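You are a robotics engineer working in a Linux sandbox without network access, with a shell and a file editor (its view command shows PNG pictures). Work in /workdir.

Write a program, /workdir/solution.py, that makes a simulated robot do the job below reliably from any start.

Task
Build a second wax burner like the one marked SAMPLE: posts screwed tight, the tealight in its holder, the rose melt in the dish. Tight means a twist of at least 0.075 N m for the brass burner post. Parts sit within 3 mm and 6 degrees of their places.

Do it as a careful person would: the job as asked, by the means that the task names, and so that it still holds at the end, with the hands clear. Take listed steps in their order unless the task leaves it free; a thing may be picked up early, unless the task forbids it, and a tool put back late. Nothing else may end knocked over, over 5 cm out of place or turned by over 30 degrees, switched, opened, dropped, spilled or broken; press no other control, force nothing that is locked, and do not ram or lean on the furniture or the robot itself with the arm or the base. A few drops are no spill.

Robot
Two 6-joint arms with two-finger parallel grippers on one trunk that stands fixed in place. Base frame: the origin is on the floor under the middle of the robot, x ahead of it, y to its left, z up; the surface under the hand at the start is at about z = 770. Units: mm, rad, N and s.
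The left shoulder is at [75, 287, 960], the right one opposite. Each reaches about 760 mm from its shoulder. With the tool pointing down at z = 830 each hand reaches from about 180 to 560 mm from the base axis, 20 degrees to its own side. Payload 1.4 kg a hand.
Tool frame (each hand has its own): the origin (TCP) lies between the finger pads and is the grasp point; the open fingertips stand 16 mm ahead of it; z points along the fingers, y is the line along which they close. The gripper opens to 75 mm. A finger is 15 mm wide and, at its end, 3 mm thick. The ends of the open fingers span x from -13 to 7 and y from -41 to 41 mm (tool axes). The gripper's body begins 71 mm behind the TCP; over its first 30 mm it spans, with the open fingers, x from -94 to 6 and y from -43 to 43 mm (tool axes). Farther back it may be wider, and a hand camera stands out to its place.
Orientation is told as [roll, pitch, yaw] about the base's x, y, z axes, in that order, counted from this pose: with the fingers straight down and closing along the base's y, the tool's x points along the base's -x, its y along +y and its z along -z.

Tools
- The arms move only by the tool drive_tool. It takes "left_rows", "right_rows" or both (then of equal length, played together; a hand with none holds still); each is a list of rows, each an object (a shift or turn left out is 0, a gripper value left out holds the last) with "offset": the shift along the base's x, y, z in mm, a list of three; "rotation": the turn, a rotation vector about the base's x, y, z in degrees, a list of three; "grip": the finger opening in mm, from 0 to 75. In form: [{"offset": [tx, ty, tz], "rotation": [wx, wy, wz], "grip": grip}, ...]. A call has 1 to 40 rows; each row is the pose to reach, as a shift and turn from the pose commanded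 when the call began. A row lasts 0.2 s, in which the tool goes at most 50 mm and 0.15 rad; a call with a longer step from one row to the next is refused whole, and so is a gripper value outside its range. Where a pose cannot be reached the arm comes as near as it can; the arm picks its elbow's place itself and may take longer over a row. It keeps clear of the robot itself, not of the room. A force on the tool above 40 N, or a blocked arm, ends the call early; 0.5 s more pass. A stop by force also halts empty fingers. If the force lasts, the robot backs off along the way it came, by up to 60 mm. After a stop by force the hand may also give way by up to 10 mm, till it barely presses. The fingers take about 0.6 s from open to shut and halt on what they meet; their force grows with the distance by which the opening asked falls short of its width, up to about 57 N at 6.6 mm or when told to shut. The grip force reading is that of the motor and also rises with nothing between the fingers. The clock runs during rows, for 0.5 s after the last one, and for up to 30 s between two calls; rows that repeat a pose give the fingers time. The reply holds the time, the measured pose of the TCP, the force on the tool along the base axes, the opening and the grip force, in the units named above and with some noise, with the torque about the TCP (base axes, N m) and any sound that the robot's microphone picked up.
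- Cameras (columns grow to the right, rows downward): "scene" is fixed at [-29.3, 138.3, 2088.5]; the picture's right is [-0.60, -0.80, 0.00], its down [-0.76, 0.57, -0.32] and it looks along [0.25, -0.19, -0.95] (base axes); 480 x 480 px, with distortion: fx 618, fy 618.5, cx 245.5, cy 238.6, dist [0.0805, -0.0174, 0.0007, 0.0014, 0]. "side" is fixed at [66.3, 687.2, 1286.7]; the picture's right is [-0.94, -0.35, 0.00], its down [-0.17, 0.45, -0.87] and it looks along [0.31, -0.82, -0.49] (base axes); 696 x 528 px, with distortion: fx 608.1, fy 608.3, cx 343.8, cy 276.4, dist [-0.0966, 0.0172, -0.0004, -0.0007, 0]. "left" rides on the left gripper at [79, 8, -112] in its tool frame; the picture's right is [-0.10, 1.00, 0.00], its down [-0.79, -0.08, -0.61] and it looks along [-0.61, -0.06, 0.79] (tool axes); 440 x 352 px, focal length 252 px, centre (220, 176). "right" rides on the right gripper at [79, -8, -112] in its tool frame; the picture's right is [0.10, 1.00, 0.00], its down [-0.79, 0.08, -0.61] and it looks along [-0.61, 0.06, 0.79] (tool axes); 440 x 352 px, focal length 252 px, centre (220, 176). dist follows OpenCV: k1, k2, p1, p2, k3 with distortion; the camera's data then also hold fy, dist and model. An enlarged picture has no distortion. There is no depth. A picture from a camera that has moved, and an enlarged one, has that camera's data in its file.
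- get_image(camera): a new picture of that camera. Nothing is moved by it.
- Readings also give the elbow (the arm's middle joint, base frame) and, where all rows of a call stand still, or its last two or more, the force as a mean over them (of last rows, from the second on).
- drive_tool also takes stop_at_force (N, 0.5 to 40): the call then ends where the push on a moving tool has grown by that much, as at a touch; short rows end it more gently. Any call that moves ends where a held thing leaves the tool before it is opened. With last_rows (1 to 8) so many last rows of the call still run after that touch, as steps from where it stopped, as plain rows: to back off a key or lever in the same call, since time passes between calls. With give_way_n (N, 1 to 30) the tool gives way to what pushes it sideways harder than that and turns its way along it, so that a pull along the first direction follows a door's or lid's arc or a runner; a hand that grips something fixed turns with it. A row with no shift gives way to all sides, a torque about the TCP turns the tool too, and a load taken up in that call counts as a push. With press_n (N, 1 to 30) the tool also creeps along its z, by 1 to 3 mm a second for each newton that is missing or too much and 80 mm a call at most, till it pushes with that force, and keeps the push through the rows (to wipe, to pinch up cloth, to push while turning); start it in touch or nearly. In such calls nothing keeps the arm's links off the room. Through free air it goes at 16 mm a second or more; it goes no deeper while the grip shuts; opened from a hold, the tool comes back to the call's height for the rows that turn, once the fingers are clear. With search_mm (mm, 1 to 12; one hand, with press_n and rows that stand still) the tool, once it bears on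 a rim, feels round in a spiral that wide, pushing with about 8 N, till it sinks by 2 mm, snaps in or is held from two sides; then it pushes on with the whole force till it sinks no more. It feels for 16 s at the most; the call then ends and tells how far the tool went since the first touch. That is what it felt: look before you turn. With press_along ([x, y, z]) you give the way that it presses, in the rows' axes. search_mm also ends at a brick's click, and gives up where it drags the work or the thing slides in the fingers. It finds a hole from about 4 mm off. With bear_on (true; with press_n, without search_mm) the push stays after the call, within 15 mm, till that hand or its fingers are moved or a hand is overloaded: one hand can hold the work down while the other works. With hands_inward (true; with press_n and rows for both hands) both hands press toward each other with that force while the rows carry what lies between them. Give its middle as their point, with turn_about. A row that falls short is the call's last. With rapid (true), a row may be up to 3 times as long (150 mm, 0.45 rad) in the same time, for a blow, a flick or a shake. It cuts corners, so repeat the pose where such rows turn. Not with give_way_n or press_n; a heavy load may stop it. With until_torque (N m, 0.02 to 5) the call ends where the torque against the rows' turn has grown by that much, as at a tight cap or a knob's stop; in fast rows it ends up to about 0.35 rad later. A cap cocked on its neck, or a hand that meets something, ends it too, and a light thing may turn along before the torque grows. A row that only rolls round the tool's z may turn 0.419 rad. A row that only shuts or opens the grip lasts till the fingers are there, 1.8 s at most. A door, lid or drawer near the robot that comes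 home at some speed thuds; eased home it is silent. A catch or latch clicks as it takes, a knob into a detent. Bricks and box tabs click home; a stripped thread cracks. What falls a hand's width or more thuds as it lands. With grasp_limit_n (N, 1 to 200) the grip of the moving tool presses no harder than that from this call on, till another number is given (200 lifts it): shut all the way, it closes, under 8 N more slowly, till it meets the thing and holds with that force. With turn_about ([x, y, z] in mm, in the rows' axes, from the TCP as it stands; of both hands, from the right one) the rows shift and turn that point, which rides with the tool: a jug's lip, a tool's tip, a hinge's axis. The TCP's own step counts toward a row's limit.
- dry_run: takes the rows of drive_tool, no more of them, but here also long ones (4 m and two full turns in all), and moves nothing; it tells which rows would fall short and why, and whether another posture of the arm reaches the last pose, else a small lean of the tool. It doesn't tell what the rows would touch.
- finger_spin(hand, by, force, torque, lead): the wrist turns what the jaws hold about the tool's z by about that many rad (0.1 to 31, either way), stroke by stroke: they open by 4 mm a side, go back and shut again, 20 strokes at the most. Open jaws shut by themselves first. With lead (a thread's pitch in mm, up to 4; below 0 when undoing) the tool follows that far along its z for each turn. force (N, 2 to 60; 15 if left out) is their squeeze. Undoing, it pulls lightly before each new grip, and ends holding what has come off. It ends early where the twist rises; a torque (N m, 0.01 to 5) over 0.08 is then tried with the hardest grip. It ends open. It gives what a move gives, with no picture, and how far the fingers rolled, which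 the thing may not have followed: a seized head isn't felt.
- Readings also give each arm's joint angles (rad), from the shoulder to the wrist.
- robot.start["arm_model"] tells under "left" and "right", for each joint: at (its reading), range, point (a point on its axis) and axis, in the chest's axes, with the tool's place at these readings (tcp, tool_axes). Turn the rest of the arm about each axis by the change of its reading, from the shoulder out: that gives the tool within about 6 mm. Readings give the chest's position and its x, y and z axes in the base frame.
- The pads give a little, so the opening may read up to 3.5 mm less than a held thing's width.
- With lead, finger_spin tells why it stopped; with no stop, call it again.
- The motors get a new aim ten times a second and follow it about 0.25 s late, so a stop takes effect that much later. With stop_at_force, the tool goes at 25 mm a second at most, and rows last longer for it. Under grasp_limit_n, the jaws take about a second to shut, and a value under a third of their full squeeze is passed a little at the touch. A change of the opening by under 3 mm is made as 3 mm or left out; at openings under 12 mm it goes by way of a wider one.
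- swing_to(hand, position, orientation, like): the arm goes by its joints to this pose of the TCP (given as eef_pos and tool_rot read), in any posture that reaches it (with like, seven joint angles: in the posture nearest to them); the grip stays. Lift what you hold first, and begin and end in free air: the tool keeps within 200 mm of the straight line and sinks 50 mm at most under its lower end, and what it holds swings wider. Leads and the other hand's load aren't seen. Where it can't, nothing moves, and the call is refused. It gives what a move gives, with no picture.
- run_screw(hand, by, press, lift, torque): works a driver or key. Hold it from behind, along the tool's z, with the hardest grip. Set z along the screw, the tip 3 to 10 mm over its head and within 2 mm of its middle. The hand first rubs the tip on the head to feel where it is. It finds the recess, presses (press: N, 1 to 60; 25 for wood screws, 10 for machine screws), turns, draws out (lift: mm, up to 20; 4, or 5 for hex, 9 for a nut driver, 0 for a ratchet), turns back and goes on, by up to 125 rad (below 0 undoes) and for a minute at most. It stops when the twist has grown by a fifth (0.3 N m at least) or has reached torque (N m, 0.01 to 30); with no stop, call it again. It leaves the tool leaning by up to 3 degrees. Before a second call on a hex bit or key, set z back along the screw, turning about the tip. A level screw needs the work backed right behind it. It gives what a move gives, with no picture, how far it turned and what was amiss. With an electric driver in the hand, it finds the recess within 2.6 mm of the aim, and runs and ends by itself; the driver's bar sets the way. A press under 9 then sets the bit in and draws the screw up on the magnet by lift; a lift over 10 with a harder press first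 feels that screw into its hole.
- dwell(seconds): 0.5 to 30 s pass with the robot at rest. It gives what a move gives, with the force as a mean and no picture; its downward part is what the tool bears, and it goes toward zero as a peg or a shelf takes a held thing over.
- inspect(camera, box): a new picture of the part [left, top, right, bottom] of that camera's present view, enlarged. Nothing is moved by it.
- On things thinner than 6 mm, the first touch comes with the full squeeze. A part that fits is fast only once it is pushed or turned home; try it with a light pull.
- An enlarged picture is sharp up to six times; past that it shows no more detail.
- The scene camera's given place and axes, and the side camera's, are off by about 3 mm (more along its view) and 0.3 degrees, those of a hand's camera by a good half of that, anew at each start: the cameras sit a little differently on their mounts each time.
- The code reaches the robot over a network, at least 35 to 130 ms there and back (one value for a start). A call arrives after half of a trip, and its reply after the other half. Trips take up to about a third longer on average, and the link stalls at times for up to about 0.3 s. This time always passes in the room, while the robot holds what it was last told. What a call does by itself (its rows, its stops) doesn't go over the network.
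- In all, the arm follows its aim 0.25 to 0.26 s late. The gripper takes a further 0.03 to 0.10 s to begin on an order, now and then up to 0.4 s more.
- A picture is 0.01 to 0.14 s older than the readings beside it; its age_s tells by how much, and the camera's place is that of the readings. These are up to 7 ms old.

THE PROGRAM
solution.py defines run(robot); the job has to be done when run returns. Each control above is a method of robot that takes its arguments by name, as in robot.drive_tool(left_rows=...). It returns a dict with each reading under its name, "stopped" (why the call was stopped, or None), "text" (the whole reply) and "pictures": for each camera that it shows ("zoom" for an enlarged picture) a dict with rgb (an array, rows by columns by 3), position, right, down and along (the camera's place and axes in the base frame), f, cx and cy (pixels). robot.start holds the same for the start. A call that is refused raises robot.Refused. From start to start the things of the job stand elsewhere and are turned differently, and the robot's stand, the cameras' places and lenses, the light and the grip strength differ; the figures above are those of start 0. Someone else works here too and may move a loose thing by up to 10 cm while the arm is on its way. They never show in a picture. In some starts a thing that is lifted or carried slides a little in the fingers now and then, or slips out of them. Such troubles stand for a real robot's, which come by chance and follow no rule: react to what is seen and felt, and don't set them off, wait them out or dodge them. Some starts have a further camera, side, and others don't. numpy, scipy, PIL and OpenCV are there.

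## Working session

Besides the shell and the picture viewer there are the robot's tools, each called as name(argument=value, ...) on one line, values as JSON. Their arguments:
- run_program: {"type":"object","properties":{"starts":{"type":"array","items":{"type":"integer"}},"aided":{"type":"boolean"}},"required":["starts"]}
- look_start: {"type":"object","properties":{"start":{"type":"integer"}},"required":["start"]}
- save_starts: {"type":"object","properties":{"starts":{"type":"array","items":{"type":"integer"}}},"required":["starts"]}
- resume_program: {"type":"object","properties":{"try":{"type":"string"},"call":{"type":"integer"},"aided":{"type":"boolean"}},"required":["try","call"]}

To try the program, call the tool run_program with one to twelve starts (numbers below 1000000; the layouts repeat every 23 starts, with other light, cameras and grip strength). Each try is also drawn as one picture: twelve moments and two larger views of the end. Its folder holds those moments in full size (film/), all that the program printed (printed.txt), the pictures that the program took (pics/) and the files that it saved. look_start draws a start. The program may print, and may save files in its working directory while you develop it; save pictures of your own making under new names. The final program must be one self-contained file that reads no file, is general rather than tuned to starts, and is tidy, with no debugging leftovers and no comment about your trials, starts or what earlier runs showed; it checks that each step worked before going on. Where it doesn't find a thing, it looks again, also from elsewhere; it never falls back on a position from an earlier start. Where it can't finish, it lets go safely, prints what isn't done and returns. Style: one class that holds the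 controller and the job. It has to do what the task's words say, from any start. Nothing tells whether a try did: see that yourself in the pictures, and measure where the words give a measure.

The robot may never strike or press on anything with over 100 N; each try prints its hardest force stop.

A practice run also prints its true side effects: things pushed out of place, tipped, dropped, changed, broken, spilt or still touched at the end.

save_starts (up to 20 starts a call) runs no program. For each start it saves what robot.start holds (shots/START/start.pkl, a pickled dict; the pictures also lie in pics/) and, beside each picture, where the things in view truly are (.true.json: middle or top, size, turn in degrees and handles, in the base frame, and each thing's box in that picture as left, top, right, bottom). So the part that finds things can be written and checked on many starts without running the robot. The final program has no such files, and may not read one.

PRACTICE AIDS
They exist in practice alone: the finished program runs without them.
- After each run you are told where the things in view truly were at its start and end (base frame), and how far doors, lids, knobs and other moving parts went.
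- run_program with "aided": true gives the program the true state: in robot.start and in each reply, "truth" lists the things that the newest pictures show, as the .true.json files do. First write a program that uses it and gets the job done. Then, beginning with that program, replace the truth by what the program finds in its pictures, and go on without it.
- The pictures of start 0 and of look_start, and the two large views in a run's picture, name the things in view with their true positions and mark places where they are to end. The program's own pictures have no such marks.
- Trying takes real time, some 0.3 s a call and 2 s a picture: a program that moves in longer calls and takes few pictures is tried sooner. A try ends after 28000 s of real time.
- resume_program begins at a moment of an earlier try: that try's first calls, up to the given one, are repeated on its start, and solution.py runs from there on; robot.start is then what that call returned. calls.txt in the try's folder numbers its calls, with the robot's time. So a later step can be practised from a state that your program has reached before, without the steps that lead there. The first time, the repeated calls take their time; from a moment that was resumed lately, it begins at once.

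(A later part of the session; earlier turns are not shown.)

```bash
cd /workdir; cat src/d_finding.py
```

```text
    # ------------------------------------------------------------ finding things

    def riders(self, part):
        return [other for other in self.parts.values() if other.carrier is part]

    def family(self, part):
        return [part] + [member for rider in self.riders(part) for member in self.family(rider)]

    def note(self, part, frame):
        """Notes where a part is, and with it all that it carries."""
        part.pose = frame
        for rider in self.riders(part):
            self.note(rider, None if frame is None else frame @ rider.local)

    def looks_of(self, part):
        return joined(SHAPES[part.kind], [(self.looks_of(rider), rider.local) for rider in self.riders(part)])

    def things_besides(self, part):
        family = self.family(part)
        return [(SHAPES[other.kind], other.pose) for other in self.parts.values()
                if other.pose is not None and not any(other is member for member in family)]

    def covers(self, view, part):
        """The other things that may hide a part in this view."""
        load = view.arm.load
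        held = [(SHAPES[load.kind], view.tool @ view.arm.hold)] if load and load is not part else []
        return self.things_besides(part) + held

    def marks_of(self, part):
        if part.kind == 'ring':
            return [SHAPES['hole']] * 3
        if part.kind != 'base':
            return None
        posts = [rider for rider in self.riders(part) if rider.kind == 'post']
        tall = joined(shape(0, 0), [(SHAPES['post'], upright(0, 0, SEATS['post'][1]))])
        return [tall if any(gap(post.local, upright(*stud)) < 5 for post in posts) else SHAPES['stud'] for stud in STUDS]

    def symmetry(self, part):
        """The least turn after which a part looks the same."""
        posts = [rider.local for rider in self.riders(part) if rider.kind == 'post']
        if part.kind == 'block':
            return 180 if sum(local[0, 3] for local in posts) ** 2 < 100 else 360
        return 360 if part.kind == 'sample' or len(posts) % 3 else 120

    def turns_of(self, part):
        """The turns at which to look for a part that may lie any way round."""
        marked = part.kind == 'block' or any(rider.kind == 'post' for rider in self.riders(part))
        return range(0, self.symmetry(part), 10) if marked else [0]

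    @staticmethod
    def resting(part):
        """A part's pose, made to stand level or to lie flat where it nearly does."""
        frame, model, lean = part.pose, SHAPES[part.kind], lean_of(part.pose)
        if lean < 50:
            return frame if lean > 5 else levelled(frame, frame[2, 3])
        middle, yaw = carry(frame, (0, 0, model.height / 2)), np.degrees(np.arctan2(frame[1, 2], frame[0, 2]))
        if part.kind == 'post' and abs(lean - 90) < 4 and middle[2] < TABLE + model.radius + 3:
            lean, middle[2] = 90, TABLE + model.radius
        return lying(*middle, yaw, lean) @ pose((0, 0, -model.height / 2))

    @staticmethod
    def is_askew(part):
        """Whether a loose part leans, lies on its side, or lies on something."""
        return part.pose is not None and not part.carrier and (lean_of(part.pose) > 5 or part.pose[2, 3] > TABLE + 3.5)

    def spread_of(self, part):
        if self.is_askew(part):
            return 2, 2, 2, 1.5, 1.5, 2 if part.kind == 'ring' else 0.01
        return 4, 4, 1.5 if part.carrier or part.kind == 'base' else 0.5, 0.3, 0.3, {'base': 2, 'ring': 2, 'block': 6}.get(part.kind, 0.01)

    def recognise(self, view, part, guesses, reach, spread=None):
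        """A part's fit in a view, within reach of the guessed poses; None if it does not show there."""
        seen = examine(view, self.looks_of(part), guesses, grid(reach, reach, 3 + reach / 80),
                       spread or self.spread_of(part), self.covers(view, part), self.marks_of(part))
        return seen if seen and seen.score > 0.42 else None

    def close_up(self, arm, part, frame, margin):
        model = self.looks_of(part)
        return self.snap(arm, carry(frame, (0, 0, model.height / 2)), np.hypot(model.radius, model.height / 2) + margin)

    def locate(self, arm, part, guesses=None, spread=None):
        """Measures a part's place anew from where the hand is, looking wider if it has been moved; gives the view or None."""
        guess = self.resting(part) if part.carrier or self.is_askew(part) else levelled(part.pose, TABLE)
        view = self.close_up(arm, part, guess, 35 if guesses else 12)
        seen = self.recognise(view, part, guesses or [guess], 9, spread)
        if not seen or seen.match < 0.7:
            fits = [fit(view, self.looks_of(part), one, spread or self.spread_of(part), self.covers(view, part), 4)
                    for one in guesses or [guess]]
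            seen = max([one for one in fits if one.match > 0.62 and one.shown > 0.2] + [seen] * bool(seen),
                       key=lambda one: one.match, default=None)
        if not seen and not (part.carrier or guesses or self.is_askew(part)):
            turned = [guess @ upright(0, 0, 0, wrap(turn)) for turn in self.turns_of(part)]
            wide = self.recognise(self.snap(arm), part, turned, 120)
            view = wide and self.close_up(arm, part, wide.pose, 12)
            seen = wide and self.recognise(view, part, [wide.pose], 9)
        if not seen:
            return None
        turn = yaw_of(inverse(guess) @ seen.pose)
        self.note(part, seen.pose @ upright(0, 0, 0, wrap(turn, self.symmetry(part)) - turn))
        return view

    def keep_sight(self, arm, part, *hints):
        """Like locate, but a part that does not show counts as lost."""
        view = self.locate(arm, part, *hints)
        if view is None:
            self.lost.append(part)
            raise Trouble(f'the {part.name} is not where it was')
        return view

    def visit(self, part, *wishes):
        """Takes a hand to look at a part from near by; gives its arm."""
        arm, stance = self.viewpoint(part, *wishes)
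        if arm is None:
            raise Trouble(f'no hand can look at the {part.name}')
        self.travel(arm, stance, None if arm.load else 75)
        return arm

    def lookouts(self, cells):
        """Stances from which to survey the counter, each with its arm and the cells that it shows."""
        result = []
        for arm in [arm for arm in self.arms if not arm.load]:
            stances = box((250, 310, 370, 430), arm.side * np.arange(-80, 430, 100), (960, 1020, 1080))
            stances = np.array([[*place, heading, tilt, 0] for place in stances for heading in (-45, 0, 45) for tilt in (0, 15, 30, 42)])
            view = make_view(self.robot.start['pictures'][arm.name], arm.eye, np.eye(4), 75)
            for stance in stances[self.clearance(arm, stances, 75) > 25]:
                local = carry(inverse(frames(stance)), cells[:, None] + circle(50, 0, 5))
                shown = (sample(view.free, project(view, local)) > 0.5).all(1)
                result.append((arm, stance, shown * np.clip(2.5 - np.linalg.norm(local[:, 0], axis=1) / 220, 0, 1)))
        return result

    def search(self, parts, around=(450, 0), spread=None, fallen=False):
        """Looks over the counter from ever new places until these parts are found; fallen ones may lie anyhow."""
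        for arm in self.arms:
            self.withdraw(arm)
        for part in parts:
            self.note(part, None)
        middle, half = self.counter.mean(0), np.ptp(self.counter, axis=0) / 2
        cells = grid(*half - 25, 30) + [*middle, TABLE + 15]
        worth = 0.15 + np.exp(-np.sum((cells[:, :2] - around) ** 2, 1) / 200 ** 2)
        lookouts = self.lookouts(cells)
        last = self.arms[0]
        for _ in range(18):
            missing = [part for part in parts if part.pose is None]
            if not missing or not lookouts:
                break
            last, stance, shown = lookouts.pop(np.argmax([worth @ shown * (1 if arm is last else 0.75) for arm, _, shown in lookouts]))
            self.travel(last, stance, 75)
            worth *= 1 - 0.9 * shown
            view = self.snap(last)
            for part in missing:
                if part.kind != 'post':
                    self.spot(view, part, spread, 0.62 if fallen else 0)
                if fallen and part.pose is None:
                    self.spot_fallen(view, part)
            for part in missing:
                if part.pose is not None and not spread and not self.is_askew(part) and not self.locate(self.visit(part, last), part):
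                    self.note(part, None)
        missing = [part.name for part in parts if part.pose is None]
        if missing:
            raise Trouble('not found: ' + ', '.join(missing))

    def look_alikes(self, part):
        """The other known things that share a part's tone."""
        return [(SHAPES[other.kind], other.pose) for other in self.parts.values() if other.pose is not None and other is not part
                and (other.kind == 'sample' or SHAPES[other.kind].paint[0][0] == SHAPES[part.kind].paint[0][0])]

    def counter_shifts(self, view, step):
        """A grid over as much of the counter as a view shows."""
        shifts = grid(*np.ptp(self.counter, axis=0) / 2, step) + [*self.counter.mean(0), 0]
        return shifts[sample(view.free, project(view, shifts + [0, 0, TABLE + 15])) > 0.5]

    def spot(self, view, part, spread, least):
        """Takes a closer look at the places in a survey picture where a part may stand."""
        turns = self.turns_of(part)
        shifts = self.counter_shifts(view, 4 if len(turns) == 1 else 8)
        known = [one for other in self.parts.values() if other.pose is not None for one in self.bulk(other)]
        shifts = shifts[distances(np.c_[shifts + [0, 0, TABLE], np.zeros(len(shifts))][:, None], known) > 8]
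        guesses = [upright(0, 0, yaw=turn) for turn in turns]
        for guess in likely_poses(without(view, self.look_alikes(part)), self.looks_of(part), guesses, shifts, count=2):
            seen = self.recognise(self.close_up(view.arm, part, guess, 25), part, [guess], 20, spread)
            if seen and seen.shown > 0.55 and seen.score > least:
                self.note(part, levelled(seen.pose, TABLE))
                return

    def spot_fallen(self, view, part):
        """Looks in a survey picture for a part that may lie anyhow."""
        model, shifts = SHAPES[part.kind], self.counter_shifts(view, 5)
        middle = np.array([0, 0, model.height / 2])
        if part.kind == 'post':
            guesses = [lying(0, 0, TABLE + height, yaw, lean) @ pose(-middle)
                       for height, lean, step in ((10, 90, 15), (30, 68, 20)) for yaw in range(0, 360, step)]
            guesses.append(upright(0, 0, TABLE + 12))
        else:
            guesses = [upright(0, 0, TABLE + height) for height in (0, 20, 60, 115)]
            guesses += [pose((0, 0, TABLE + model.radius / 4), 0.25 * unit(way)) for way in range(0, 360, 45)]
        for guess in likely_poses(without(view, self.look_alikes(part)), model, guesses, shifts, count=1):
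            part.pose, found = guess, None
            try:
                found = self.look_across(view, part, [pose(carry(guess, middle) - carry(one, middle)) @ one for one in guesses])
            finally:
                self.note(part, found)

    def look_across(self, view, part, guesses):
        """The pose of a part that a view shows, from a second view across the first; None if that does not bear it out."""
        model, middle = SHAPES[part.kind], (0, 0, SHAPES[part.kind].height / 2)
        point = carry(part.pose, middle)
        first, ray = self.close_up(view.arm, part, part.pose, 35), point - view.camera[:3, 3]
        arm, stance = self.viewpoint(part, view.arm, 20, ray / np.linalg.norm(ray))
        if arm is None:
            return None
        self.travel(arm, stance, None if arm.load else 75)
        depths = np.outer(np.arange(TABLE + 4, TABLE + 150, 2) - point[2], ray / ray[2])
        for guess in likely_poses(without(self.snap(arm), self.look_alikes(part)), model, guesses, depths, count=1):
            sights = [(one, self.covers(one, part)) for one in (first, self.close_up(arm, part, guess, 35))]
            found = place_freely(sights, model, carry(guess, middle), 50 if part.kind == 'ring' else 180)
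            if found is not None:
                return found
        self.withdraw(arm)
        return None

    # ------------------------------------------------------------ getting to know the arms and the place

    def find_camera_mount(self, arm):
        """Corrects a hand camera's place by where it sees its own fingers."""
        for tilt in (None, 25, 10):
            if tilt:
                self.travel(arm, np.array([330, 200 * arm.side, 960, 0, tilt, 0]))
            view = self.snap(arm)
            view.free[2:-2, 2:-2] = 1
            seen = fit(view, SHAPES['fingers'], view.tool, (3, 3, 3, 0.1, 0.1, 0.1), reach=3.5)
            if seen.match > 0.72:
                arm.eye = inverse(seen.pose) @ view.camera
                return
        raise Trouble(f'the {arm.name} camera does not show its fingers')

    def calibrate(self, count, spread):
        """Works out both arms' errors from views of the base; tells whether the views agree."""
        sightings = []
        for arm in self.arms:
            for stance in self.varied_views(arm, self.base.pose[:3, 3] + [0, 0, 15], count):
                self.travel(arm, stance, 75)
                view = self.close_up(arm, self.base, self.base.pose, 10 + 2 * spread[0])
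                sightings.append(Record(view=view, spot=len(self.spots),
                                        seen=self.recognise(view, self.base, [self.base.pose], 4 * spread[0], spread)))
        before = [arm.errors for arm in self.arms], list(self.spots)
        self.spots.append(self.base.pose)
        self.adjust(self.sightings + sightings)
        for sighting in sightings:
            view = sighting.view
            view.camera = self.true_pose(view.arm, view.read) @ view.arm.eye
            view.inward = inverse(view.camera)
            seen = fit(view, self.looks_of(self.base), self.spots[-1], (3, 3, 3, 1, 1, 2), self.covers(view, self.base), 2)
            sighting.seen = seen if seen.match > 0.55 and seen.shown > 0.6 else None
        if all(sum(bool(one.seen) for one in sightings if one.view.arm is arm) >= 0.7 * count for arm in self.arms):
            self.sightings += sightings
            self.adjust(self.sightings)
            self.note(self.base, self.spots[-1])
            return True
        for arm, errors in zip(self.arms, before[0]):
            arm.errors = errors
        self.spots = before[1]
        return False

    def adjust(self, sightings):
        """Fits the arms' errors and the base's places to the sightings.

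        An arm pointing down reads its fingertips' place well in the middle of its range, and their height all round.
        """
        usual = np.r_[np.radians([0.4, 0.5, 0.7, 2.5, 2.5, 2.5]), 12, 10, 6, np.radians([0.4, 1.0])]
        noise = np.diag(np.r_[0.6, 0.6, 0.4, np.radians([0.1, 0.1, 1.0])] ** 2)
        terms = [(int(one.view.arm is self.arms[1]), one.spot, self.read_angles(one.view.arm, one.view.read),
                  one.view.arm.eye @ one.view.inward @ one.seen.pose, np.linalg.cholesky(np.linalg.inv(one.seen.doubt + noise)).T)
                 for one in sightings if one.seen]
        anchors = [(which, frames([x, y * arm.side, 880, 0, 0, 0]), np.array([level, level, 1.0]))
                   for which, arm in enumerate(self.arms) for x, y, level in ((430, 280, 1.2), (330, 100, 4), (280, 400, 4))]
        anchors = [(which, self.read_angles(self.arms[which], tool), tool[:3, 3], doubt) for which, tool, doubt in anchors]

        def unpack(values):
            return values[:22].reshape(2, 11) * usual, [upright(x, y, TABLE, yaw) for x, y, yaw in values[22:].reshape(-1, 3)]

        def misfit(values):
            errors, spots = unpack(values)
            result = [values[:22]]
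            for which, angles, place, doubt in anchors:
                result.append((true_tool(self.arms[which].side, angles, errors[which])[:3, 3] - place) / doubt)
            for which, spot, angles, seen, weights in terms:
                miss = inverse(spots[spot]) @ true_tool(self.arms[which].side, angles, errors[which]) @ seen
                result.append(weights @ np.r_[miss[:3, 3], -miss[1, 2], miss[0, 2], np.radians(wrap(yaw_of(miss), 120))])
            return np.concatenate(result)

        start = np.concatenate([arm.errors / usual for arm in self.arms] + [[*spot[:2, 3], yaw_of(spot)] for spot in self.spots])
        errors, self.spots = unpack(least_squares(misfit, start, loss='soft_l1', f_scale=1.5, ftol=1e-4).x)
        for arm, values in zip(self.arms, errors):
            arm.errors = values

    def learn_arms(self):
        rough = (12, 12, 12, 4, 4, 2)
        for arm in self.arms:
            self.find_camera_mount(arm)
        self.search([self.base], spread=rough)
        if not self.calibrate(9, rough):
            raise Trouble('the views of the base do not agree')

    def find_things(self):
        if self.parts['sample'].pose is None:
            self.search([self.parts['sample']], (650, -230))
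        self.lay_out()
        self.search([part for part in self.parts.values() if part.pose is None and not part.carrier])

    def lay_out(self):
        """Notes the furniture, which stands in a fixed way round the sample."""
        x, y = self.parts['sample'].pose[:2, 3]
        self.counter = np.array([[x - 377, y - 290], [x + 83, y + 640]])
        self.furniture = {
            'counter': prism(upright(x, y), TABLE - 0.5, half=(2000, 2000), bottom=-1000),
            'back wall': prism(upright(x + 575, y), 2000, half=(500, 2000)),
            'shelf': prism(upright(x + 398, y), 2000, half=(500, 2000), bottom=TABLE + 311),
            'side panel': prism(upright(x + 360, y + 660), 2000, half=(500, 30)),
            'jug': prism(upright(x - 218, y - 353), TABLE + 125, 75),
            'things beyond the jug': prism(upright(x, y - 680), TABLE + 300, half=(400, 250))}
```

```bash
cd /workdir; cat src/e_planning.py
```

```text
    # ------------------------------------------------------------ planning

    @staticmethod
    def hold_of(kind, tilt, height, side=0, toppled=False):
        """A part's pose in the tool's frame when the hand takes it upright at heading 0."""
        tool = frames([0, 0, 0, 0, tilt, 0])
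        if kind == 'post':
            pinch = (-2, 0, 13) if toppled else (0, 0, 2)
        else:
            pinch = (0, 0, 9) if toppled else (min(4, 0.15 * tilt), 0, 15)
        tool[:3, 3] = [0, 43.7 * side, height] - tool[:3, :3] @ pinch
        return inverse(tool)

    def holds(self, kind, far=False, toppled=False):
        """The ways to hold a part, and a small cost for each."""
        heights, tilts = HANDLING[kind].heights, HANDLING[kind].tilts
        tilts = LYING_TILTS if toppled else tilts + tuple(tilt for tilt in FAR_TILTS * far if tilt > max(tilts))
        choices = list(product(tilts, heights, (1, -1) if kind == 'ring' else (0,)))
        return (np.array([self.hold_of(kind, *choice, toppled) for choice in choices]),
                np.array([0.6 * tilts.index(tilt) + heights.index(height) for tilt, height, _ in choices]))

    @staticmethod
    def stances_at(frame, turns, holds):
        """The hand's stances at a part's pose, for each hold and each turn about the part's axis."""
        tools = frame @ np.array([upright(0, 0, 0, turn) for turn in turns]) @ np.linalg.inv(holds)[:, None]
        return np.array([[stance_of(tool) for tool in row] for row in tools])

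    def least_room(self, arm, stances, shifts, opening, skip, slack=0):
        """For each stance the least clearance over some shifts of it, counted up to ROOMY."""
        room = np.full(stances.shape[:-1], ROOMY)
        for shift in shifts:
            able = room >= CRAMPED
            if able.any():
                moved = stances + np.concatenate([np.broadcast_to(shift, (*room.shape, 3)), np.zeros((*room.shape, 3))], -1)
                room[able] = np.minimum(room[able], self.clearance(arm, moved[able], opening, skip) + slack)
        return room

    def merit(self, arm, stances, room):
        """How good stances are: roomy, facing away from the shoulder, level, and unlike those that have led to trouble."""
        ahead = np.degrees(np.arctan2(stances[..., 1] - 300 * arm.side, stances[..., 0] - 60))
        merits = np.where(room >= CRAMPED, room - np.abs(wrap(stances[..., 3] - ahead)) / 40 - np.abs(stances[..., 5]) / 8, -np.inf)
        for stance in [stance for one, stance in self.setbacks if one is arm]:
            merits = merits - 8 * np.exp(-np.sum(((stances - stance) / [80, 80, 150, 35, 15, 30]) ** 2, -1))
        return merits

    def outlook(self, arm, stances, point):
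        """A merit for how much of the base the hand's camera shows, with no other post in the way of a point."""
        cameras = frames(stances) @ arm.eye
        local = (carry(self.base.pose, circle(64, 20)) - cameras[..., None, :3, 3]) @ cameras[..., :3, :3]
        merits = 10 * np.all(np.abs(local[..., :2]) < [0.85, 0.68] * local[..., 2:], -1).mean(-1)
        posts = [self.bulk(part)[0] for part in self.riders(self.base) if part.kind == 'post' and gap(part.pose, pose(point)) > 20]
        if posts:
            eyes = cameras[..., :3, 3].reshape(-1, 3)
            lines = np.concatenate([np.linspace(eyes, point + [0, 0, rise], 14, axis=1) for rise in (0, 40)], 1)
            merits += distances(np.dstack([lines, 0 * lines[..., 0]]), posts).clip(0, 14).reshape(merits.shape) - 14
        return merits - 10

    def names_under(self, thing):
        return [thing.carrier.name, *self.names_under(thing.carrier)] if thing.carrier else []

    def approaches(self, arm, stances, opening, part):
        """For each grasping stance, the merit of the best way to it, and that way as the shift to its start."""
        skip = {'counter', part.name, *self.names_under(part)}
        there = self.least_room(arm, stances, [(0, 0, 0), (0, 0, LIFT.get(part.kind, 16))], opening, skip)
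        able = there >= CRAMPED
        merits, ways = np.full(there.shape, -np.inf), np.zeros((*there.shape, 3))
        for cost, (back, rise) in enumerate(((0, 48), (0, 80), (35, 38), (60, 60), (60, 14), (105, 14))):
            way = [0, 0, rise] - back * unit(stances[able][:, 3])
            room = np.minimum(self.least_room(arm, stances[able], [way / 3, way * 2 / 3], opening, skip),
                              self.least_room(arm, stances[able], [way], opening, {'counter'}))
            merit = self.merit(arm, stances[able], np.minimum(room, there[able])) - 0.7 * cost
            ways[able] = np.where((merit > merits[able])[:, None], way, ways[able])
            merits[able] = np.maximum(merit, merits[able])
        return merits, ways

    def descents(self, arm, part, seat, turns, holds, slack=0):
        """For each hold and turn, the merit of the straight way down to where a part is let go."""
        stances, skip = self.stances_at(self.place_of(seat), turns, holds), {'counter', part.name, *self.names_under(seat)}
        rises = np.linspace([self.drop_height(part.kind, hold, seat) for hold in holds], self.stages(part.kind, seat)[0], 5)
        room = self.least_room(arm, stances, rises[..., None, None] * [0, 0, 1], HANDLING[part.kind].width + RELEASE, skip, slack)
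        merits = self.merit(arm, stances, room)
        if 'base' in skip and part.kind in ('post', 'tealight'):
            merits += self.outlook(arm, shifted(stances, (0, 0, 25)), self.place_of(seat)[:3, 3])
        return merits

    def turn_to_put(self, arm, seat):
        """The best turn at which to put a held part in a seat; None if it cannot be put there as it is held."""
        kind = arm.load.kind
        if seat.carrier and 180 - lean_of(arm.hold) > max(HANDLING[kind].tilts) + 6:
            return None
        turns = TURNS[::12] if kind == 'ring' and seat.carrier else np.arange(0, 360, 5)
        merits = self.descents(arm, arm.load, seat, turns, arm.hold[None], 2)[0]
        return turns[np.argmax(merits)] if np.isfinite(merits.max()) else None

    @staticmethod
    def drop_height(kind, hold, seat):
        """How far above its seat a held part has to stay so that the fingertips touch nothing."""
        tips = carry(inverse(hold), [(6, 0, 16), (-6, 0, 16)])[:, 2].min()
        return max(0, HANDLING[kind].surround + 1 - tips) if seat.carrier else 0

    @staticmethod
    def stages(kind, seat):
        return HANDLING[kind].stages if seat.carrier else (30, 8)

    @staticmethod
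    def place_of(seat):
        """A seat is a pose on a carrier, or on the counter if it has none."""
        return seat.carrier.pose @ seat.local if seat.carrier else seat.local

    def plan_transfer(self, part, seat, start=None):
        """The best arm, hold, turn and approach with which to take a part and put it in its seat; None if there is none."""
        own, best = part.pose, None
        start = self.resting(part) if start is None else start
        if lean_of(start) > 50 and seat.carrier:
            return None
        holds, costs = self.holds(part.kind, not seat.carrier, lean_of(start) > 50)
        costs += [20 * self.drop_height(part.kind, hold, part) for hold in holds]
        part.pose, picks = start, self.stances_at(start, TURNS, holds)
        for arm in self.arms:
            put = self.descents(arm, part, seat, TURNS, holds, 0 if seat.carrier else -5)
            if part.kind == 'ring' and seat.carrier:
                put = np.tile(put.reshape(len(holds), 3, -1).max(1), 3)
            else:
                put = put.max(1, keepdims=True)
            if np.isfinite(put.max()):
                pick, ways = self.approaches(arm, picks, HANDLING[part.kind].opening, part)
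                merits = pick + put - costs[:, None]
                hold, turn = np.unravel_index(np.argmax(merits), merits.shape)
                if merits[hold, turn] > (best.merit if best else -np.inf):
                    best = Record(arm=arm, hold=holds[hold], turn=TURNS[turn], way=ways[hold, turn], merit=merits[hold, turn])
        part.pose = own
        return best

    def free_seats(self, part, near, toppled=False):
        """Seats on the bare counter, away from all things and from the base's way; roomy ones near some poses first."""
        model = SHAPES[part.kind]
        radius = max(model.radius, toppled * model.height / 2)
        low, high = self.counter[0] + radius + 15, self.counter[1] - [170, 120]
        spots = grid(*(high - low) / 2 - 10, 20) + [*(low + high) / 2, TABLE + 5]
        way = [prism(pose(place), TABLE + 100, 90) for place in np.linspace(self.base.pose[:3, 3], self.work[:3, 3], 9)]
        room = distances(np.c_[spots, np.full(len(spots), radius)][:, None], self.obstacles({'counter', part.name}) + way)
        costs = sum(np.sum((spots - frame[:3, 3]) ** 2, 1) for frame in near) + (10 * (45 - room).clip(0)) ** 2
        chosen = []
        for number in np.argsort(costs):
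            if room[number] > 20 and all(np.linalg.norm(spots[number] - other) > 45 for other in chosen):
                chosen.append(spots[number])
        if toppled:
            places = [lying(x, y, TABLE + model.radius, yaw) @ pose((0, 0, -model.height / 2))
                      for x, y, _ in chosen[:8] for yaw in (90, -90, 45, -45)]
        else:
            places = [upright(x, y) for x, y, _ in chosen[:18]]
        return [Record(carrier=None, local=place) for place in places]

    def plan_stop(self, part, near, onward, least):
        """A seat on the counter to which a part can be taken, and on from there to another seat, if any, with a least merit.

        A toppled part that cannot be stood up as it lies is first laid down another way round.
        """
        def merit(*transfer):
            plan = self.plan_transfer(part, *transfer)
            return plan.merit if plan else -np.inf

        seats = self.free_seats(part, near)
        for wanted in (max(least, FAIR), least):
            for seat in seats:
                if (onward is None or merit(onward, seat.local) > wanted) and merit(seat) > wanted:
                    return seat
        for seat in self.free_seats(part, near, True) if seats and lean_of(part.pose) > 50 else ():
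            if merit(seat) > least and any(merit(other, seat.local) > least for other in seats[:3]):
                return seat
        return None

    def blockers(self, spot):
        """The things that are too near to a spot for working on the base there, or that lie on its way to it."""
        way = np.linspace(self.base.pose[:3, 3], spot, 12) + [0, 0, 5]
        balls = np.c_[way, np.r_[50, np.full(10, 70), 100]][None]
        return [part for part in self.parts.values() if part is not self.base and part.carrier is None
                and part.pose is not None and distances(balls, self.bulk(part))[0] < 0]

    def choose_work_spot(self):
        """A place for the base where a hand can go straight down between the posts, whichever way they stand."""
        spots = grid(80, 240, 20) + [self.counter[0, 0] + 160, 20, TABLE]
        spots = np.vstack([spots, [*self.base.pose[:2, 3], TABLE]])
        skip = set(self.parts) - {'sample'} | {'counter'}

        def room(arm, tilt, rises):
            stances = np.array([[[*spot, heading, tilt, 0] for heading in range(-180, 180, 20)] for spot in spots])
            return self.least_room(arm, stances, [(0, 0, rise) for rise in rises], 45, skip).clip(0)

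        straight = np.max([room(arm, 3, (45, 100, 160)) for arm in self.arms], 0).reshape(-1, 3, 6).max(1).min(1)
        slanted = np.min([room(arm, 25, (40, 110, 190)).max(1) for arm in self.arms], 0)
        apart = np.linalg.norm(spots[:, None] - spots, axis=2)
        nearby = np.exp(-(apart / 30) ** 2)
        costs = (10 * (ROOMY - straight) + nearby @ (ROOMY - straight) * 20 / nearby.sum(1) + 3 * (ROOMY - slanted)
                 + 0.15 * apart[-1] + 15 * (apart[-1] > 0))
        for number, spot in enumerate(spots):
            costs[number] += sum(400 if part.kind in FOOTPRINTS else 25 for part in self.blockers(spot))
            costs[number] += sum(max(0, 150 - gap(pose(spot), post.pose)) for post in self.riders(self.parts['block']))
        return upright(*spots[np.argmin(costs), :2])

    def plan_drag(self, shift):
        """The best grasp of a stud by which to pull the base along a shift."""
        holds, costs = self.holds('stud')
        best = Record(merit=-np.inf)
        for arm, (x, y) in product(self.arms, STUDS):
            local = upright(x, y, SEATS['post'][1])
            stances = self.stances_at(self.base.pose @ local, TURNS, holds)
            merits, ways = self.approaches(arm, stances, HANDLING['stud'].opening, self.base)
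            room = self.least_room(arm, stances, [shift / 3, shift * 2 / 3, shift, shift + [0, 0, 30]], 20, {'counter', 'base'})
            leading = self.base.pose[:2, :2] @ (x, y) @ shift[:2] / np.linalg.norm(shift) / 46
            merits += self.merit(arm, stances, room) - costs[:, None] + 20 * leading
            hold, turn = np.unravel_index(np.argmax(merits), merits.shape)
            if merits[hold, turn] > best.merit:
                best = Record(arm=arm, hold=holds[hold] @ inverse(local @ upright(0, 0, 0, TURNS[turn])), turn=0,
                              way=ways[hold, turn], merit=merits[hold, turn])
        if not np.isfinite(best.merit):
            raise Trouble('no hand can draw the base forward')
        return best

    def plan_strokes(self, post):
        """The arm, hold and approach that allow the longest clockwise stroke round a post."""
        holds = np.array([self.hold_of('post', tilt, 74) for tilt in (12, 22, 2, 32, 42)])
        stances = self.stances_at(self.resting(post), TURNS, holds)
        best = Record(merit=-np.inf)
        for arm in self.arms:
            starts, ways = self.approaches(arm, stances, HANDLING['post'].opening, post)
            room = self.least_room(arm, stances, [(0, 0, 0), (0, 0, 30)], HANDLING['post'].opening, {post.name, 'base'})
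            starts += self.outlook(arm, stances, post.pose[:3, 3])
            for steps in range(4, 15):
                swept = np.array([np.roll(self.merit(arm, stances, room), step, 1) for step in range(steps + 1)])
                merits = starts / 2 + swept.min(0) + 0.9 * steps - np.arange(len(holds))[:, None]
                hold, turn = np.unravel_index(np.argmax(merits), merits.shape)
                if merits[hold, turn] > best.merit:
                    best = Record(arm=arm, hold=holds[hold], turn=TURNS[turn], way=ways[hold, turn], stroke=10 * steps,
                                  merit=merits[hold, turn])
        if not np.isfinite(best.merit):
            raise Trouble(f'no hand can turn {post.name}')
        return best
```

```bash
cd /workdir; cat src/f_job.py
```

```text
    # ------------------------------------------------------------ handling

    def stance_on(self, frame, turn, hold):
        return self.stances_at(frame, [turn], hold[None])[0, 0]

    def sight(self, arm, part):
        """Measures a part that is about to be taken, after the thing that it stands in."""
        guide = part.carrier or part
        view = self.keep_sight(arm, guide)
        if guide.kind == 'block':
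            seen = fit(view, SHAPES[part.kind], part.pose, (1.5, 1.5, 0.5, 0.5, 0.5, 0.01), self.covers(view, part), 3)
            if seen.match > 0.5:
                part.pose, part.local = seen.pose, inverse(guide.pose) @ seen.pose
        return view

    def reach(self, part, planner, opening):
        """Brings open fingers round a part by a plan, which is made anew if the part has been moved; gives the plan."""
        def grasp():
            return self.stance_on(self.resting(part), plan.turn, plan.hold)

        for _ in range(4):
            plan = planner()
            if plan is None:
                raise Trouble(f'no hand can bring the {part.name} to its place')
            planned = grasp()
            self.travel(plan.arm, shifted(planned, plan.way), opening)
            for share in (0.4, 0):
                self.sight(plan.arm, part)
                if np.linalg.norm(grasp() - planned) > 8:
                    self.go(plan.arm, [shifted(planned, plan.way)], step=12)
                    break
                self.settle(plan.arm, shifted(grasp(), share * plan.way), 0.8 + share)
            else:
                return plan
        raise Trouble(f'the {part.name} does not stay in its place')

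    def clasp(self, arm, kind):
        handling = HANDLING[kind]
        self.set_grip(arm, 0, handling.force)
        if not -4.5 < arm.opening - handling.width < 3.5:
            self.set_grip(arm, handling.opening)
            raise Trouble(f'the fingers did not close on the {kind}')

    def pick(self, part, seat):
        plan = self.reach(part, lambda: self.plan_transfer(part, seat), HANDLING[part.kind].opening)
        arm = plan.arm
        self.clasp(arm, part.kind)
        arm.load, arm.hold = part, plan.hold @ upright(0, 0, 0, -plan.turn if part.kind == 'ring' else 0)
        arm.hold[:3:2, 3] = carry(inverse(self.tool(arm)), self.resting(part)[:3, 3])[::2]
        arm.origin = [] if part.carrier or self.is_askew(part) else [Record(carrier=None, local=self.resting(part))]
        part.pose = part.carrier = None
        start = self.stance(arm)
        for rise in np.linspace(0, LIFT.get(part.kind, 16) + 2, 4)[1:]:
            self.go(arm, [shifted(start, (0, 0, rise))], step=4)
        self.measure_hold(arm, fresh=True)
        return arm

    def measure_hold(self, arm, fresh=False):
        """Looks how a part lies in the fingers: freshly taken it may lie a little off, later it may have slid down or swung."""
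        part, model = arm.load, SHAPES[arm.load.kind]
        view = self.close_up(arm, part, self.tool(arm) @ arm.hold, 32 if part.kind == 'post' else 14)
        covers, doubt = self.covers(view, part), 1.3 if fresh else 0.3
        spread = {'ring': (2, 2, 2, 2, 2, 2), 'rose': (doubt, 0.7, 1.3, 0.3, 1, 0.01),
                  'post': (1, 0.7, 2, 0.5, 2, 0.01)}.get(part.kind, (doubt, 0.7, 1.3, 0.5, 2.5, 0.01))

        def judged(guess, bonus):
            seen = fit(view, model, guess, spread, covers, 2.5)
            return seen.match * painted(view, model, seen.pose, covers) + bonus, seen.pose

        def slid(swing):
            guess = view.tool @ pose(turn=(0, np.radians(swing), 0)) @ arm.hold
            tip = SHAPES['post foot'] if part.kind == 'post' else model
            return judged(slide(view, tip, guess, box([0], [0], np.arange(-28, 5, 0.5)), covers), -abs(swing) / 100)

        results = [judged(view.tool @ arm.hold, 0.05 if fresh or part.kind == 'rose' else -0.03), slid(0)]
        if max(score for score, _ in results) < 0.55:
            results += [slid(swing) for swing in (-5, 5, -10, 10, -16, 16)]
        score, frame = max(results, key=lambda pair: pair[0])
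        if score < 0.3:
            raise Trouble(f'the {part.name} does not show in the fingers')
        arm.hold = inverse(view.tool) @ frame

    def put(self, arm, seat):
        """Lowers the part in a hand into a seat, lets go, and lifts the hand clear."""
        part, turn, top = arm.load, self.turn_to_put(arm, seat), self.stages(arm.load.kind, seat)[0]
        if turn is None:
            raise Trouble(f'the {part.name} cannot be put down as it is held')

        def above(height):
            return shifted(self.stance_on(self.place_of(seat), turn, arm.hold), (0, 0, height))

        self.travel(arm, above(top))
        try:
            self.descend(arm, seat, above)
        except Trouble:
            if not seat.carrier:
                self.let_go(arm)
            raise
        drop = self.drop_height(part.kind, arm.hold, seat)
        if HANDLING[part.kind].sway or not seat.carrier:
            self.go(arm, [above(drop - 1)], step=1, in_touch=True)
        self.set_grip(arm, HANDLING[part.kind].width + RELEASE)
        arm.load = None
        self.attach(part, seat)
        self.settle(arm, above(drop + 4), 1.2, 2, 3)
        self.go(arm, [above(top)], step=8)

    def descend(self, arm, seat, above):
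        """Takes a part down into a seat, looking at both on the way; above gives the stance for a height over the seat."""
        part, stages = arm.load, self.stages(arm.load.kind, seat)
        for height in stages:
            planned = above(height)
            self.settle(arm, planned, 1.2)
            if seat.carrier:
                self.keep_sight(arm, self.guide_of(seat))
            self.measure_hold(arm)
            if np.linalg.norm((above(height) - planned)[:3]) > 14:
                raise Trouble(f'the place for the {part.name} has shifted')
            self.settle(arm, above(height), 0.8)
        close_fit = seat.carrier and HANDLING[part.kind].sway
        if not (self.lower if not close_fit else self.thread_on if part.kind == 'post' else self.press_in)(arm, seat, above):
            if seat.carrier:
                self.go(arm, [above(stages[0])], step=5)
            raise Trouble(f'the {part.name} does not go into its place')

    def let_go(self, arm):
        """Lowers a part whose hold is in doubt till it bears on something, and leaves it there to be looked for."""
        part, start = arm.load, self.stance(arm)
        depth = carry(self.tool(arm), finger_points(arm.opening))[:, 2].min() - TABLE - 3
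        for height in np.arange(0, -depth, -4.0) if self.is_gripping(arm) else ():
            if self.move(arm, [shifted(start, (0, 0, height))], step=2) or self.stance(arm)[2] > start[2] + height + 5:
                break
        self.set_grip(arm, HANDLING[part.kind].width + RELEASE)
        part.pose, arm.load = levelled(self.tool(arm) @ arm.hold, TABLE), None
        self.lost.append(part)

    def is_gripping(self, arm):
        return self.readings[arm.name + '_opening'] > HANDLING[arm.load.kind].width - 6

    def lower(self, arm, seat, above):
        """Takes a part down the last bit, till it all but touches; tells whether it gets there."""
        drop = self.drop_height(arm.load.kind, arm.hold, seat)
        for height, tries in ((7, 3), (2, 7 if seat.carrier else 3)):
            miss = self.settle(arm, above(drop + height), 0.7, tries, 2)
        return miss[2] < 2.5 and not (seat.carrier and np.linalg.norm(miss[:2]) > 1.6)

    def press_in(self, arm, seat, above):
        """Presses a part into a close fit, circling a little; tells whether it has gone in.

        Pressing pushes the hand a little away from its shoulder. A part that is seen to ride on the rim is lifted,
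        and its miss corrects the next try.
        """
        part, circling = arm.load, HANDLING[arm.load.kind].sway
        correction = -1.3 * unit(np.degrees(self.read_angles(arm, self.read_pose(arm))[0]))
        short = max(0, self.drop_height(part.kind, arm.hold, seat) - 1)
        for _ in range(8):
            self.settle(arm, shifted(above(circling[0] + 2), correction), 0.8, 4, 3)
            self.go(arm, [shifted(above(0), correction + shift) for shift in sway(*circling)], in_touch=True)
            view = self.keep_sight(arm, self.guide_of(seat))
            spread = (2, 2, 2, 2, 2, 2 if part.kind == 'ring' else 0.01)
            foot = fit(view, SHAPES[part.kind], view.tool @ arm.hold, spread, self.covers(view, part), 3).pose[:3, 3]
            goal = self.place_of(seat)[:3, 3] + [0, 0, short]
            miss, ray = sighted_miss(view.camera[:3, 3], foot, goal)
            if np.linalg.norm(miss) < 2.2 and np.linalg.norm(foot - goal) < 3:
                return True
            miss = (miss + ray * max(3, (foot - goal)[2])) * [1, 1, 0]
            correction -= 0.7 * miss * min(1, 3 / np.linalg.norm(miss))
        return False

    def find_stud(self, arm, seat, reach):
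        """Measures the base by the stud under a held post; gives the view, the stud's top, and whether it showed."""
        view = self.snap(arm, self.place_of(seat)[:3, 3] + [0, 0, 6], 32)
        model, covers = SHAPES['stud'], self.covers(view, self.base)
        base = fit(view, self.looks_of(self.base), self.base.pose, (2, 2, 0.3, 0.1, 0.1, 0.01), covers, 4).pose
        stud, shifts = base @ upright(*seat.local[:2, 3], 0), grid(reach, reach, 0.4)
        guess = pose(shifts[np.argmax(edge_scores(view, model, stud, shifts, 0.25, covers))]) @ stud
        seen = fit(view, model, guess, (0.7, 0.7, 0.01, 0.01, 0.01, 0.01), covers, 1.2)
        if seen.match > 0.65:
            stud, ways = seen.pose, (seat.local[:2, 3], carry(inverse(base), seen.pose[:3, 3]))
            base = base @ pose(turn=(0, 0, np.diff([np.arctan2(way[1], way[0]) for way in ways])[0]))
        self.note(self.base, base)
        return view, carry(stud, (0, 0, STUD_TOP)), seen.match > 0.65

    def thread_on(self, arm, seat, above):
        """Lowers a post onto a stud, circling a little as it presses; tells whether it has sunk onto it.

        A post that has sunk looks nearer to the camera than the stud; any other miss corrects the next try.
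        """
        if not self.find_stud(arm, seat, 5)[2]:
            return False
        self.settle(arm, above(13), 1.0)
        shifts, correction = [(0, 0, 13), (0, 0, 13), *sway(*HANDLING['post'].sway)], np.zeros(3)
        for _ in range(6):
            self.go(arm, [shifted(above(0), correction + shift) for shift in shifts], in_touch=True)
            view, top, _ = self.find_stud(arm, seat, 0)
            foot = fit(view, SHAPES['post'], view.tool @ arm.hold, (1, 1, 3, 1, 2, 0.01), reach=3).pose[:3, 3]
            miss, ray = sighted_miss(view.camera[:3, 3], foot, top)
            sunk = miss[:2] @ ray[:2] / (ray[:2] @ ray[:2])
            aside = np.linalg.norm((miss - sunk * ray)[:2])
            if 3.6 < sunk < 8 and aside < 1.2 and foot[2] < top[2] - 2.5:
                return True
            if aside > 0.8 or not 0.5 < sunk < 3.6:
                correction -= 0.7 * miss * min(1, 4 / np.linalg.norm(miss))
        return False

    @staticmethod
    def guide_of(seat):
        """The part by which a seat is measured."""
        return seat.carrier.carrier if seat.carrier.kind == 'holder' else seat.carrier

    def bring(self, part, seat):
        """Takes a part to a seat, by way of spots on the counter where no single hold does well; gives the arm that put it.

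        A part that is still held after a setback goes on as it is; after the next one it is taken anew.
        """
        for arm in self.arms:
            if arm.load is part and len(self.setbacks) % 2 and self.turn_to_put(arm, seat) is not None:
                break
            self.set_down(arm)
        else:
            for _ in range(2):
                plan = self.plan_transfer(part, seat)
                if plan and (plan.merit > FAIR or part.kind == 'post'):
                    break
                if not self.set_aside(part, [part.pose, self.place_of(seat)], seat, plan.merit + 6 if plan else -np.inf):
                    break
            arm = self.pick(part, seat)
        self.put(arm, seat)
        return arm

    def set_aside(self, part, near, onward=None, least=-np.inf):
        """Moves a part to a free spot on the counter; tells whether there is one."""
        seat = self.plan_stop(part, near, onward, least)
        if seat:
            self.put(self.pick(part, seat), seat)
        return bool(seat)

    def set_down(self, arm):
        """Puts what a hand holds, if anything, on the bare counter."""
        if arm.load:
            near = [self.tool(arm)]
            for seat in self.free_seats(arm.load, near) + arm.origin + self.free_seats(arm.load, near, True):
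                if self.turn_to_put(arm, seat) is not None:
                    return self.put(arm, seat)
            self.let_go(arm)
            raise Trouble(f'there is no free spot for the {self.lost[-1].name}')

    def attach(self, part, seat):
        part.carrier, part.local = seat.carrier, seat.local
        self.note(part, self.place_of(seat))

    def is_near(self, part, seat):
        """Whether a part that counts as loose has been seen in or next to a seat."""
        if part.pose is None or part.carrier:
            return False
        middles = [carry(frame, (0, 0, SHAPES[part.kind].height / 2)) for frame in (part.pose, self.place_of(seat))]
        return np.linalg.norm(middles[0] - middles[1]) < 7 and lean_of(part.pose) < (30 if part.kind == 'rose' else 8)

    def measure_seat(self, arm, part):
        """Looks how a part sits on its carrier; gives its pose in the frame of its seat, or None if it is not there."""
        view = self.keep_sight(arm, self.guide_of(part))
        model, starts = SHAPES[part.kind], [part.pose]
        spread = {'ring': (1.5, 1.5, 1.5, 2, 2, 2), 'post': (0.3, 0.3, 3, 1, 1, 0.01),
                  'rose': (2, 2, 0.3, 1, 1, 0.01)}.get(part.kind, (1.5, 1.5, 0.6, 2, 2, 0.01))
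        if part.kind != 'post':
            view = self.close_up(arm, part, part.pose, 10)
        if part.kind not in ('post', 'rose'):
            starts += [part.pose @ pose((0, 0, model.radius / 12), 0.08 * unit(way)) for way in range(0, 360, 60)]
        seen = max((fit(view, model, start, spread, self.covers(view, part), 3) for start in starts),
                   key=lambda one: one.match - lean_of(inverse(part.pose) @ one.pose) / 100)
        return inverse(part.pose) @ seen.pose if seen.match > 0.45 else None

    def sits(self, part, seat, arm=None):
        """Looks whether a part sits in a seat, with the hand that has put it there, if any; if not, it counts as loose."""
        before, middle = part.pose, np.array([0, 0, SHAPES[part.kind].height / 2])
        self.attach(part, seat)
        if arm is None or part.kind == 'rose':
            arm = self.visit(seat.carrier, arm, 0 if part.kind == 'rose' else 20)
        off = self.measure_seat(arm, part)
        allowed = (5, 5, 5) if SHAPES[part.kind].ragged else (2.6, 2.6, 2.2)
        if off is None or np.linalg.norm((carry(off, middle) - middle) / allowed) > 1 or lean_of(off) > 3.5:
            part.carrier, part.pose = None, before
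            return False
        self.attach(part, Record(carrier=seat.carrier, local=levelled(seat.local @ off, seat.local[2, 3])))
        return True

    # ------------------------------------------------------------ the steps of the job

    def draw_base_forward(self):
        """Pulls the base by a stud to a spot clear of the shelf, after taking things out of its way."""
        for arm in self.arms:
            self.set_down(arm)
        for _ in range(8):
            self.work = self.choose_work_spot()
            blockers = [part for part in self.blockers(self.work[:3, 3]) if part.kind not in FOOTPRINTS]
            if blockers:
                if not any(self.set_aside(part, [part.pose]) for part in sorted(blockers, key=lambda part: -SHAPES[part.kind].radius)):
                    raise Trouble(f'there is no free spot for the {blockers[0].name}')
            elif gap(self.work, self.base.pose) > 12:
                self.drag()
            else:
                return

    def drag(self):
        origin = self.base.pose
        plan = self.reach(self.base, lambda: self.plan_drag((self.work - self.base.pose)[:3, 3] * [1, 1, 0]), HANDLING['stud'].opening)
        arm, shift = plan.arm, (self.work - self.base.pose)[:3, 3] * [1, 1, 0]
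        if gap(origin, self.base.pose) < 8:
            self.clasp(arm, 'stud')
            start, origin = self.stance(arm), self.base.pose
            try:
                for share in np.linspace(0, 1, int(np.linalg.norm(shift) / 40) + 2)[1:]:
                    self.go(arm, [shifted(start, share * shift)], step=5)
                self.settle(arm, shifted(start, shift), 4, 2, 5)
            finally:
                self.note(self.base, pose((self.stance(arm) - start)[:3] * [1, 1, 0]) @ origin)
                self.set_grip(arm, HANDLING['stud'].opening)
        self.go(arm, [shifted(self.stance(arm), (0, 0, 30))], step=8)
        self.keep_sight(arm, self.base)

    def install(self, part):
        """Puts a part in its place, unless it is there, and checks that it sits."""
        carrier, height = SEATS[part.kind]
        carrier = self.parts[carrier]
        middle = -carrier.local[:2, 3] @ carrier.local[:2, :2] / 2 if part.kind == 'rose' else (0, 0)
        seat, part.carrier = Record(carrier=carrier, local=upright(*middle, height)), None
        if self.is_near(part, seat) and self.sits(part, seat):
            return
        if not self.sits(part, seat, self.bring(part, seat)):
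            self.lost.append(part)
            raise Trouble(f'the {part.name} does not sit right')

    def mount_post(self, stud):
        """Stands a post on a stud, unless one is there, and screws it tight."""
        seat = Record(carrier=self.base, local=upright(*stud, SEATS['post'][1] + THREAD))
        posts = [part for part in self.parts.values() if part.kind == 'post' and not part.done]
        post = next((post for post in posts if post.carrier is not self.parts['block']), None)
        if post is None:
            plans = [(self.plan_transfer(post, seat), post) for post in posts]
            post = max(plans, key=lambda pair: pair[0].merit if pair[0] else -np.inf)[1]
        if self.is_near(post, seat):
            self.attach(post, seat)
        if post.carrier is not self.base:
            self.bring(post, seat)
        self.screw(post, stud)
        post.done = True

    def measure_thread(self, arm, post, stud):
        """How far a post still stands above the base."""
        off = self.measure_seat(arm, post)
        if off is None:
            self.lost.append(post)
            raise Trouble(f'{post.name} does not stand on its stud')
        left = post.local[2, 3] + off[2, 3] - SEATS['post'][1]
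        post.local = upright(*stud, SEATS['post'][1] + np.clip(left, 0, THREAD + 2))
        self.note(self.base, self.base.pose)
        return left

    def screw(self, post, stud):
        """Turns a post down until it is tight.

        It is tight when the twist stops two strokes running, or when the heavy base turns along with it.
        Both take well over the twist asked for.
        """
        opening = HANDLING['post'].opening
        plan = self.reach(post, lambda: self.plan_strokes(post), opening)
        arm, heading, stops = plan.arm, yaw_of(post.pose) + plan.turn, 0

        def arc(start, end):
            turns = np.linspace(-start, -end, int(abs(end - start) / 10) + 2)
            return self.stances_at(upright(*post.pose[:3, 3], heading), turns, plan.hold[None])[0]

        def stroke(watched):
            """One clockwise stroke; tells whether the twist has stopped it, and how far the base went along."""
            marks, before = np.linspace(0, plan.stroke, int(plan.stroke / 50) + 2 if watched else 2), yaw_of(self.base.pose)
            for start, end in zip(marks, marks[1:]):
                stopped = self.move(arm, arc(start, end)[1:], turn=8, in_touch=True, until_torque=TIGHT)
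                if stopped and 'torque' not in stopped:
                    raise Trouble(f'the {arm.name} arm was stopped: {stopped}')
                guesses = [post.pose @ upright(0, 0, 0, -turn) @ inverse(post.local) for turn in range(0, 41, 8)]
                shown = (watched or stopped) and self.locate(arm, self.base, guesses, (4, 4, 3, 1.5, 1.5, 2))
                along = wrap(before - yaw_of(self.base.pose))
                if stopped or not shown or along > 14:
                    break
            return bool(stopped), along

        for _ in range(int(360 * (THREAD / PITCH + 3) / plan.stroke)):
            left = self.measure_thread(arm, post, stud)
            self.settle(arm, arc(0, 0)[0], 0.9)
            self.clasp(arm, 'post')
            try:
                stopped, along = stroke(left < 0.5 or stops)
            finally:
                self.set_grip(arm, opening)
            stops = stops + 1 if stopped else 0
            if stops == 2 or along > (5 if stopped else 14):
                self.go(arm, [shifted(self.stance(arm), (0, 0, 30))], step=8)
                if self.measure_thread(arm, post, stud) > 1.3:
                    raise Trouble(f'{post.name} is tight before it is down')
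                post.local = upright(*stud, SEATS['post'][1])
                return
            self.go(arm, arc(wrap(arc(0, 0)[0, 3] - self.stance(arm)[3]), 0), turn=8)
        raise Trouble(f'{post.name} does not get tight')

    def retire(self, arm):
        self.set_down(arm)
        self.park(arm)

    # ------------------------------------------------------------ the whole job

    def persist(self, step, *arguments):
        """Does a step; after trouble it takes stock and tries again in another way."""
        self.setbacks = []
        for remaining in range(5, -1, -1):
            try:
                self.take_stock()
                return step(*arguments)
            except (Trouble, self.robot.Refused):
                if not remaining:
                    raise
                if self.busy:
                    self.setbacks.append((self.busy, self.stance(self.busy)))

    def take_stock(self):
        """Notes what has left the fingers, and looks for all that is lost."""
        for arm in self.arms:
            arm.opening = self.readings[arm.name + '_opening']
            if arm.load and not self.is_gripping(arm):
                self.let_go(arm)
        while self.lost:
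            part = self.lost[0]
            last, part.carrier = part.pose, None
            try:
                self.search([part], last[:2, 3], fallen=part.kind in SEATS)
            finally:
                self.note(part, last if part.pose is None else part.pose)
            self.lost.pop(0)

    def build(self):
        steps = [('measuring the arms', self.learn_arms), ('finding the parts', self.find_things),
                 ('making room for the work', self.draw_base_forward),
                 ('measuring the arms at the work', self.calibrate, 8, (4, 4, 4, 1, 1, 2)),
                 ('the holder', self.install, self.parts['holder']),
                 *[(f'post {number}', self.mount_post, stud) for number, stud in enumerate(STUDS, 1)],
                 *[(f'the {name}', self.install, self.parts[name]) for name in ('tealight', 'ring', 'dish', 'rose')]]
        try:
            while steps:
                self.persist(*steps[0][1:])
                steps.pop(0)
            print('The wax burner is built.')
        except Exception as trouble:
            print(f'Stopped: {trouble}. Not done:', ', '.join(step[0] for step in steps))
        self.lost = []
        for arm in self.arms:
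            try:
                self.persist(self.retire, arm)
            except Exception as trouble:
                print(f'The {arm.name} hand is not clear: {trouble}.')


def run(robot):
    BurnerBuilder(robot).build()
```

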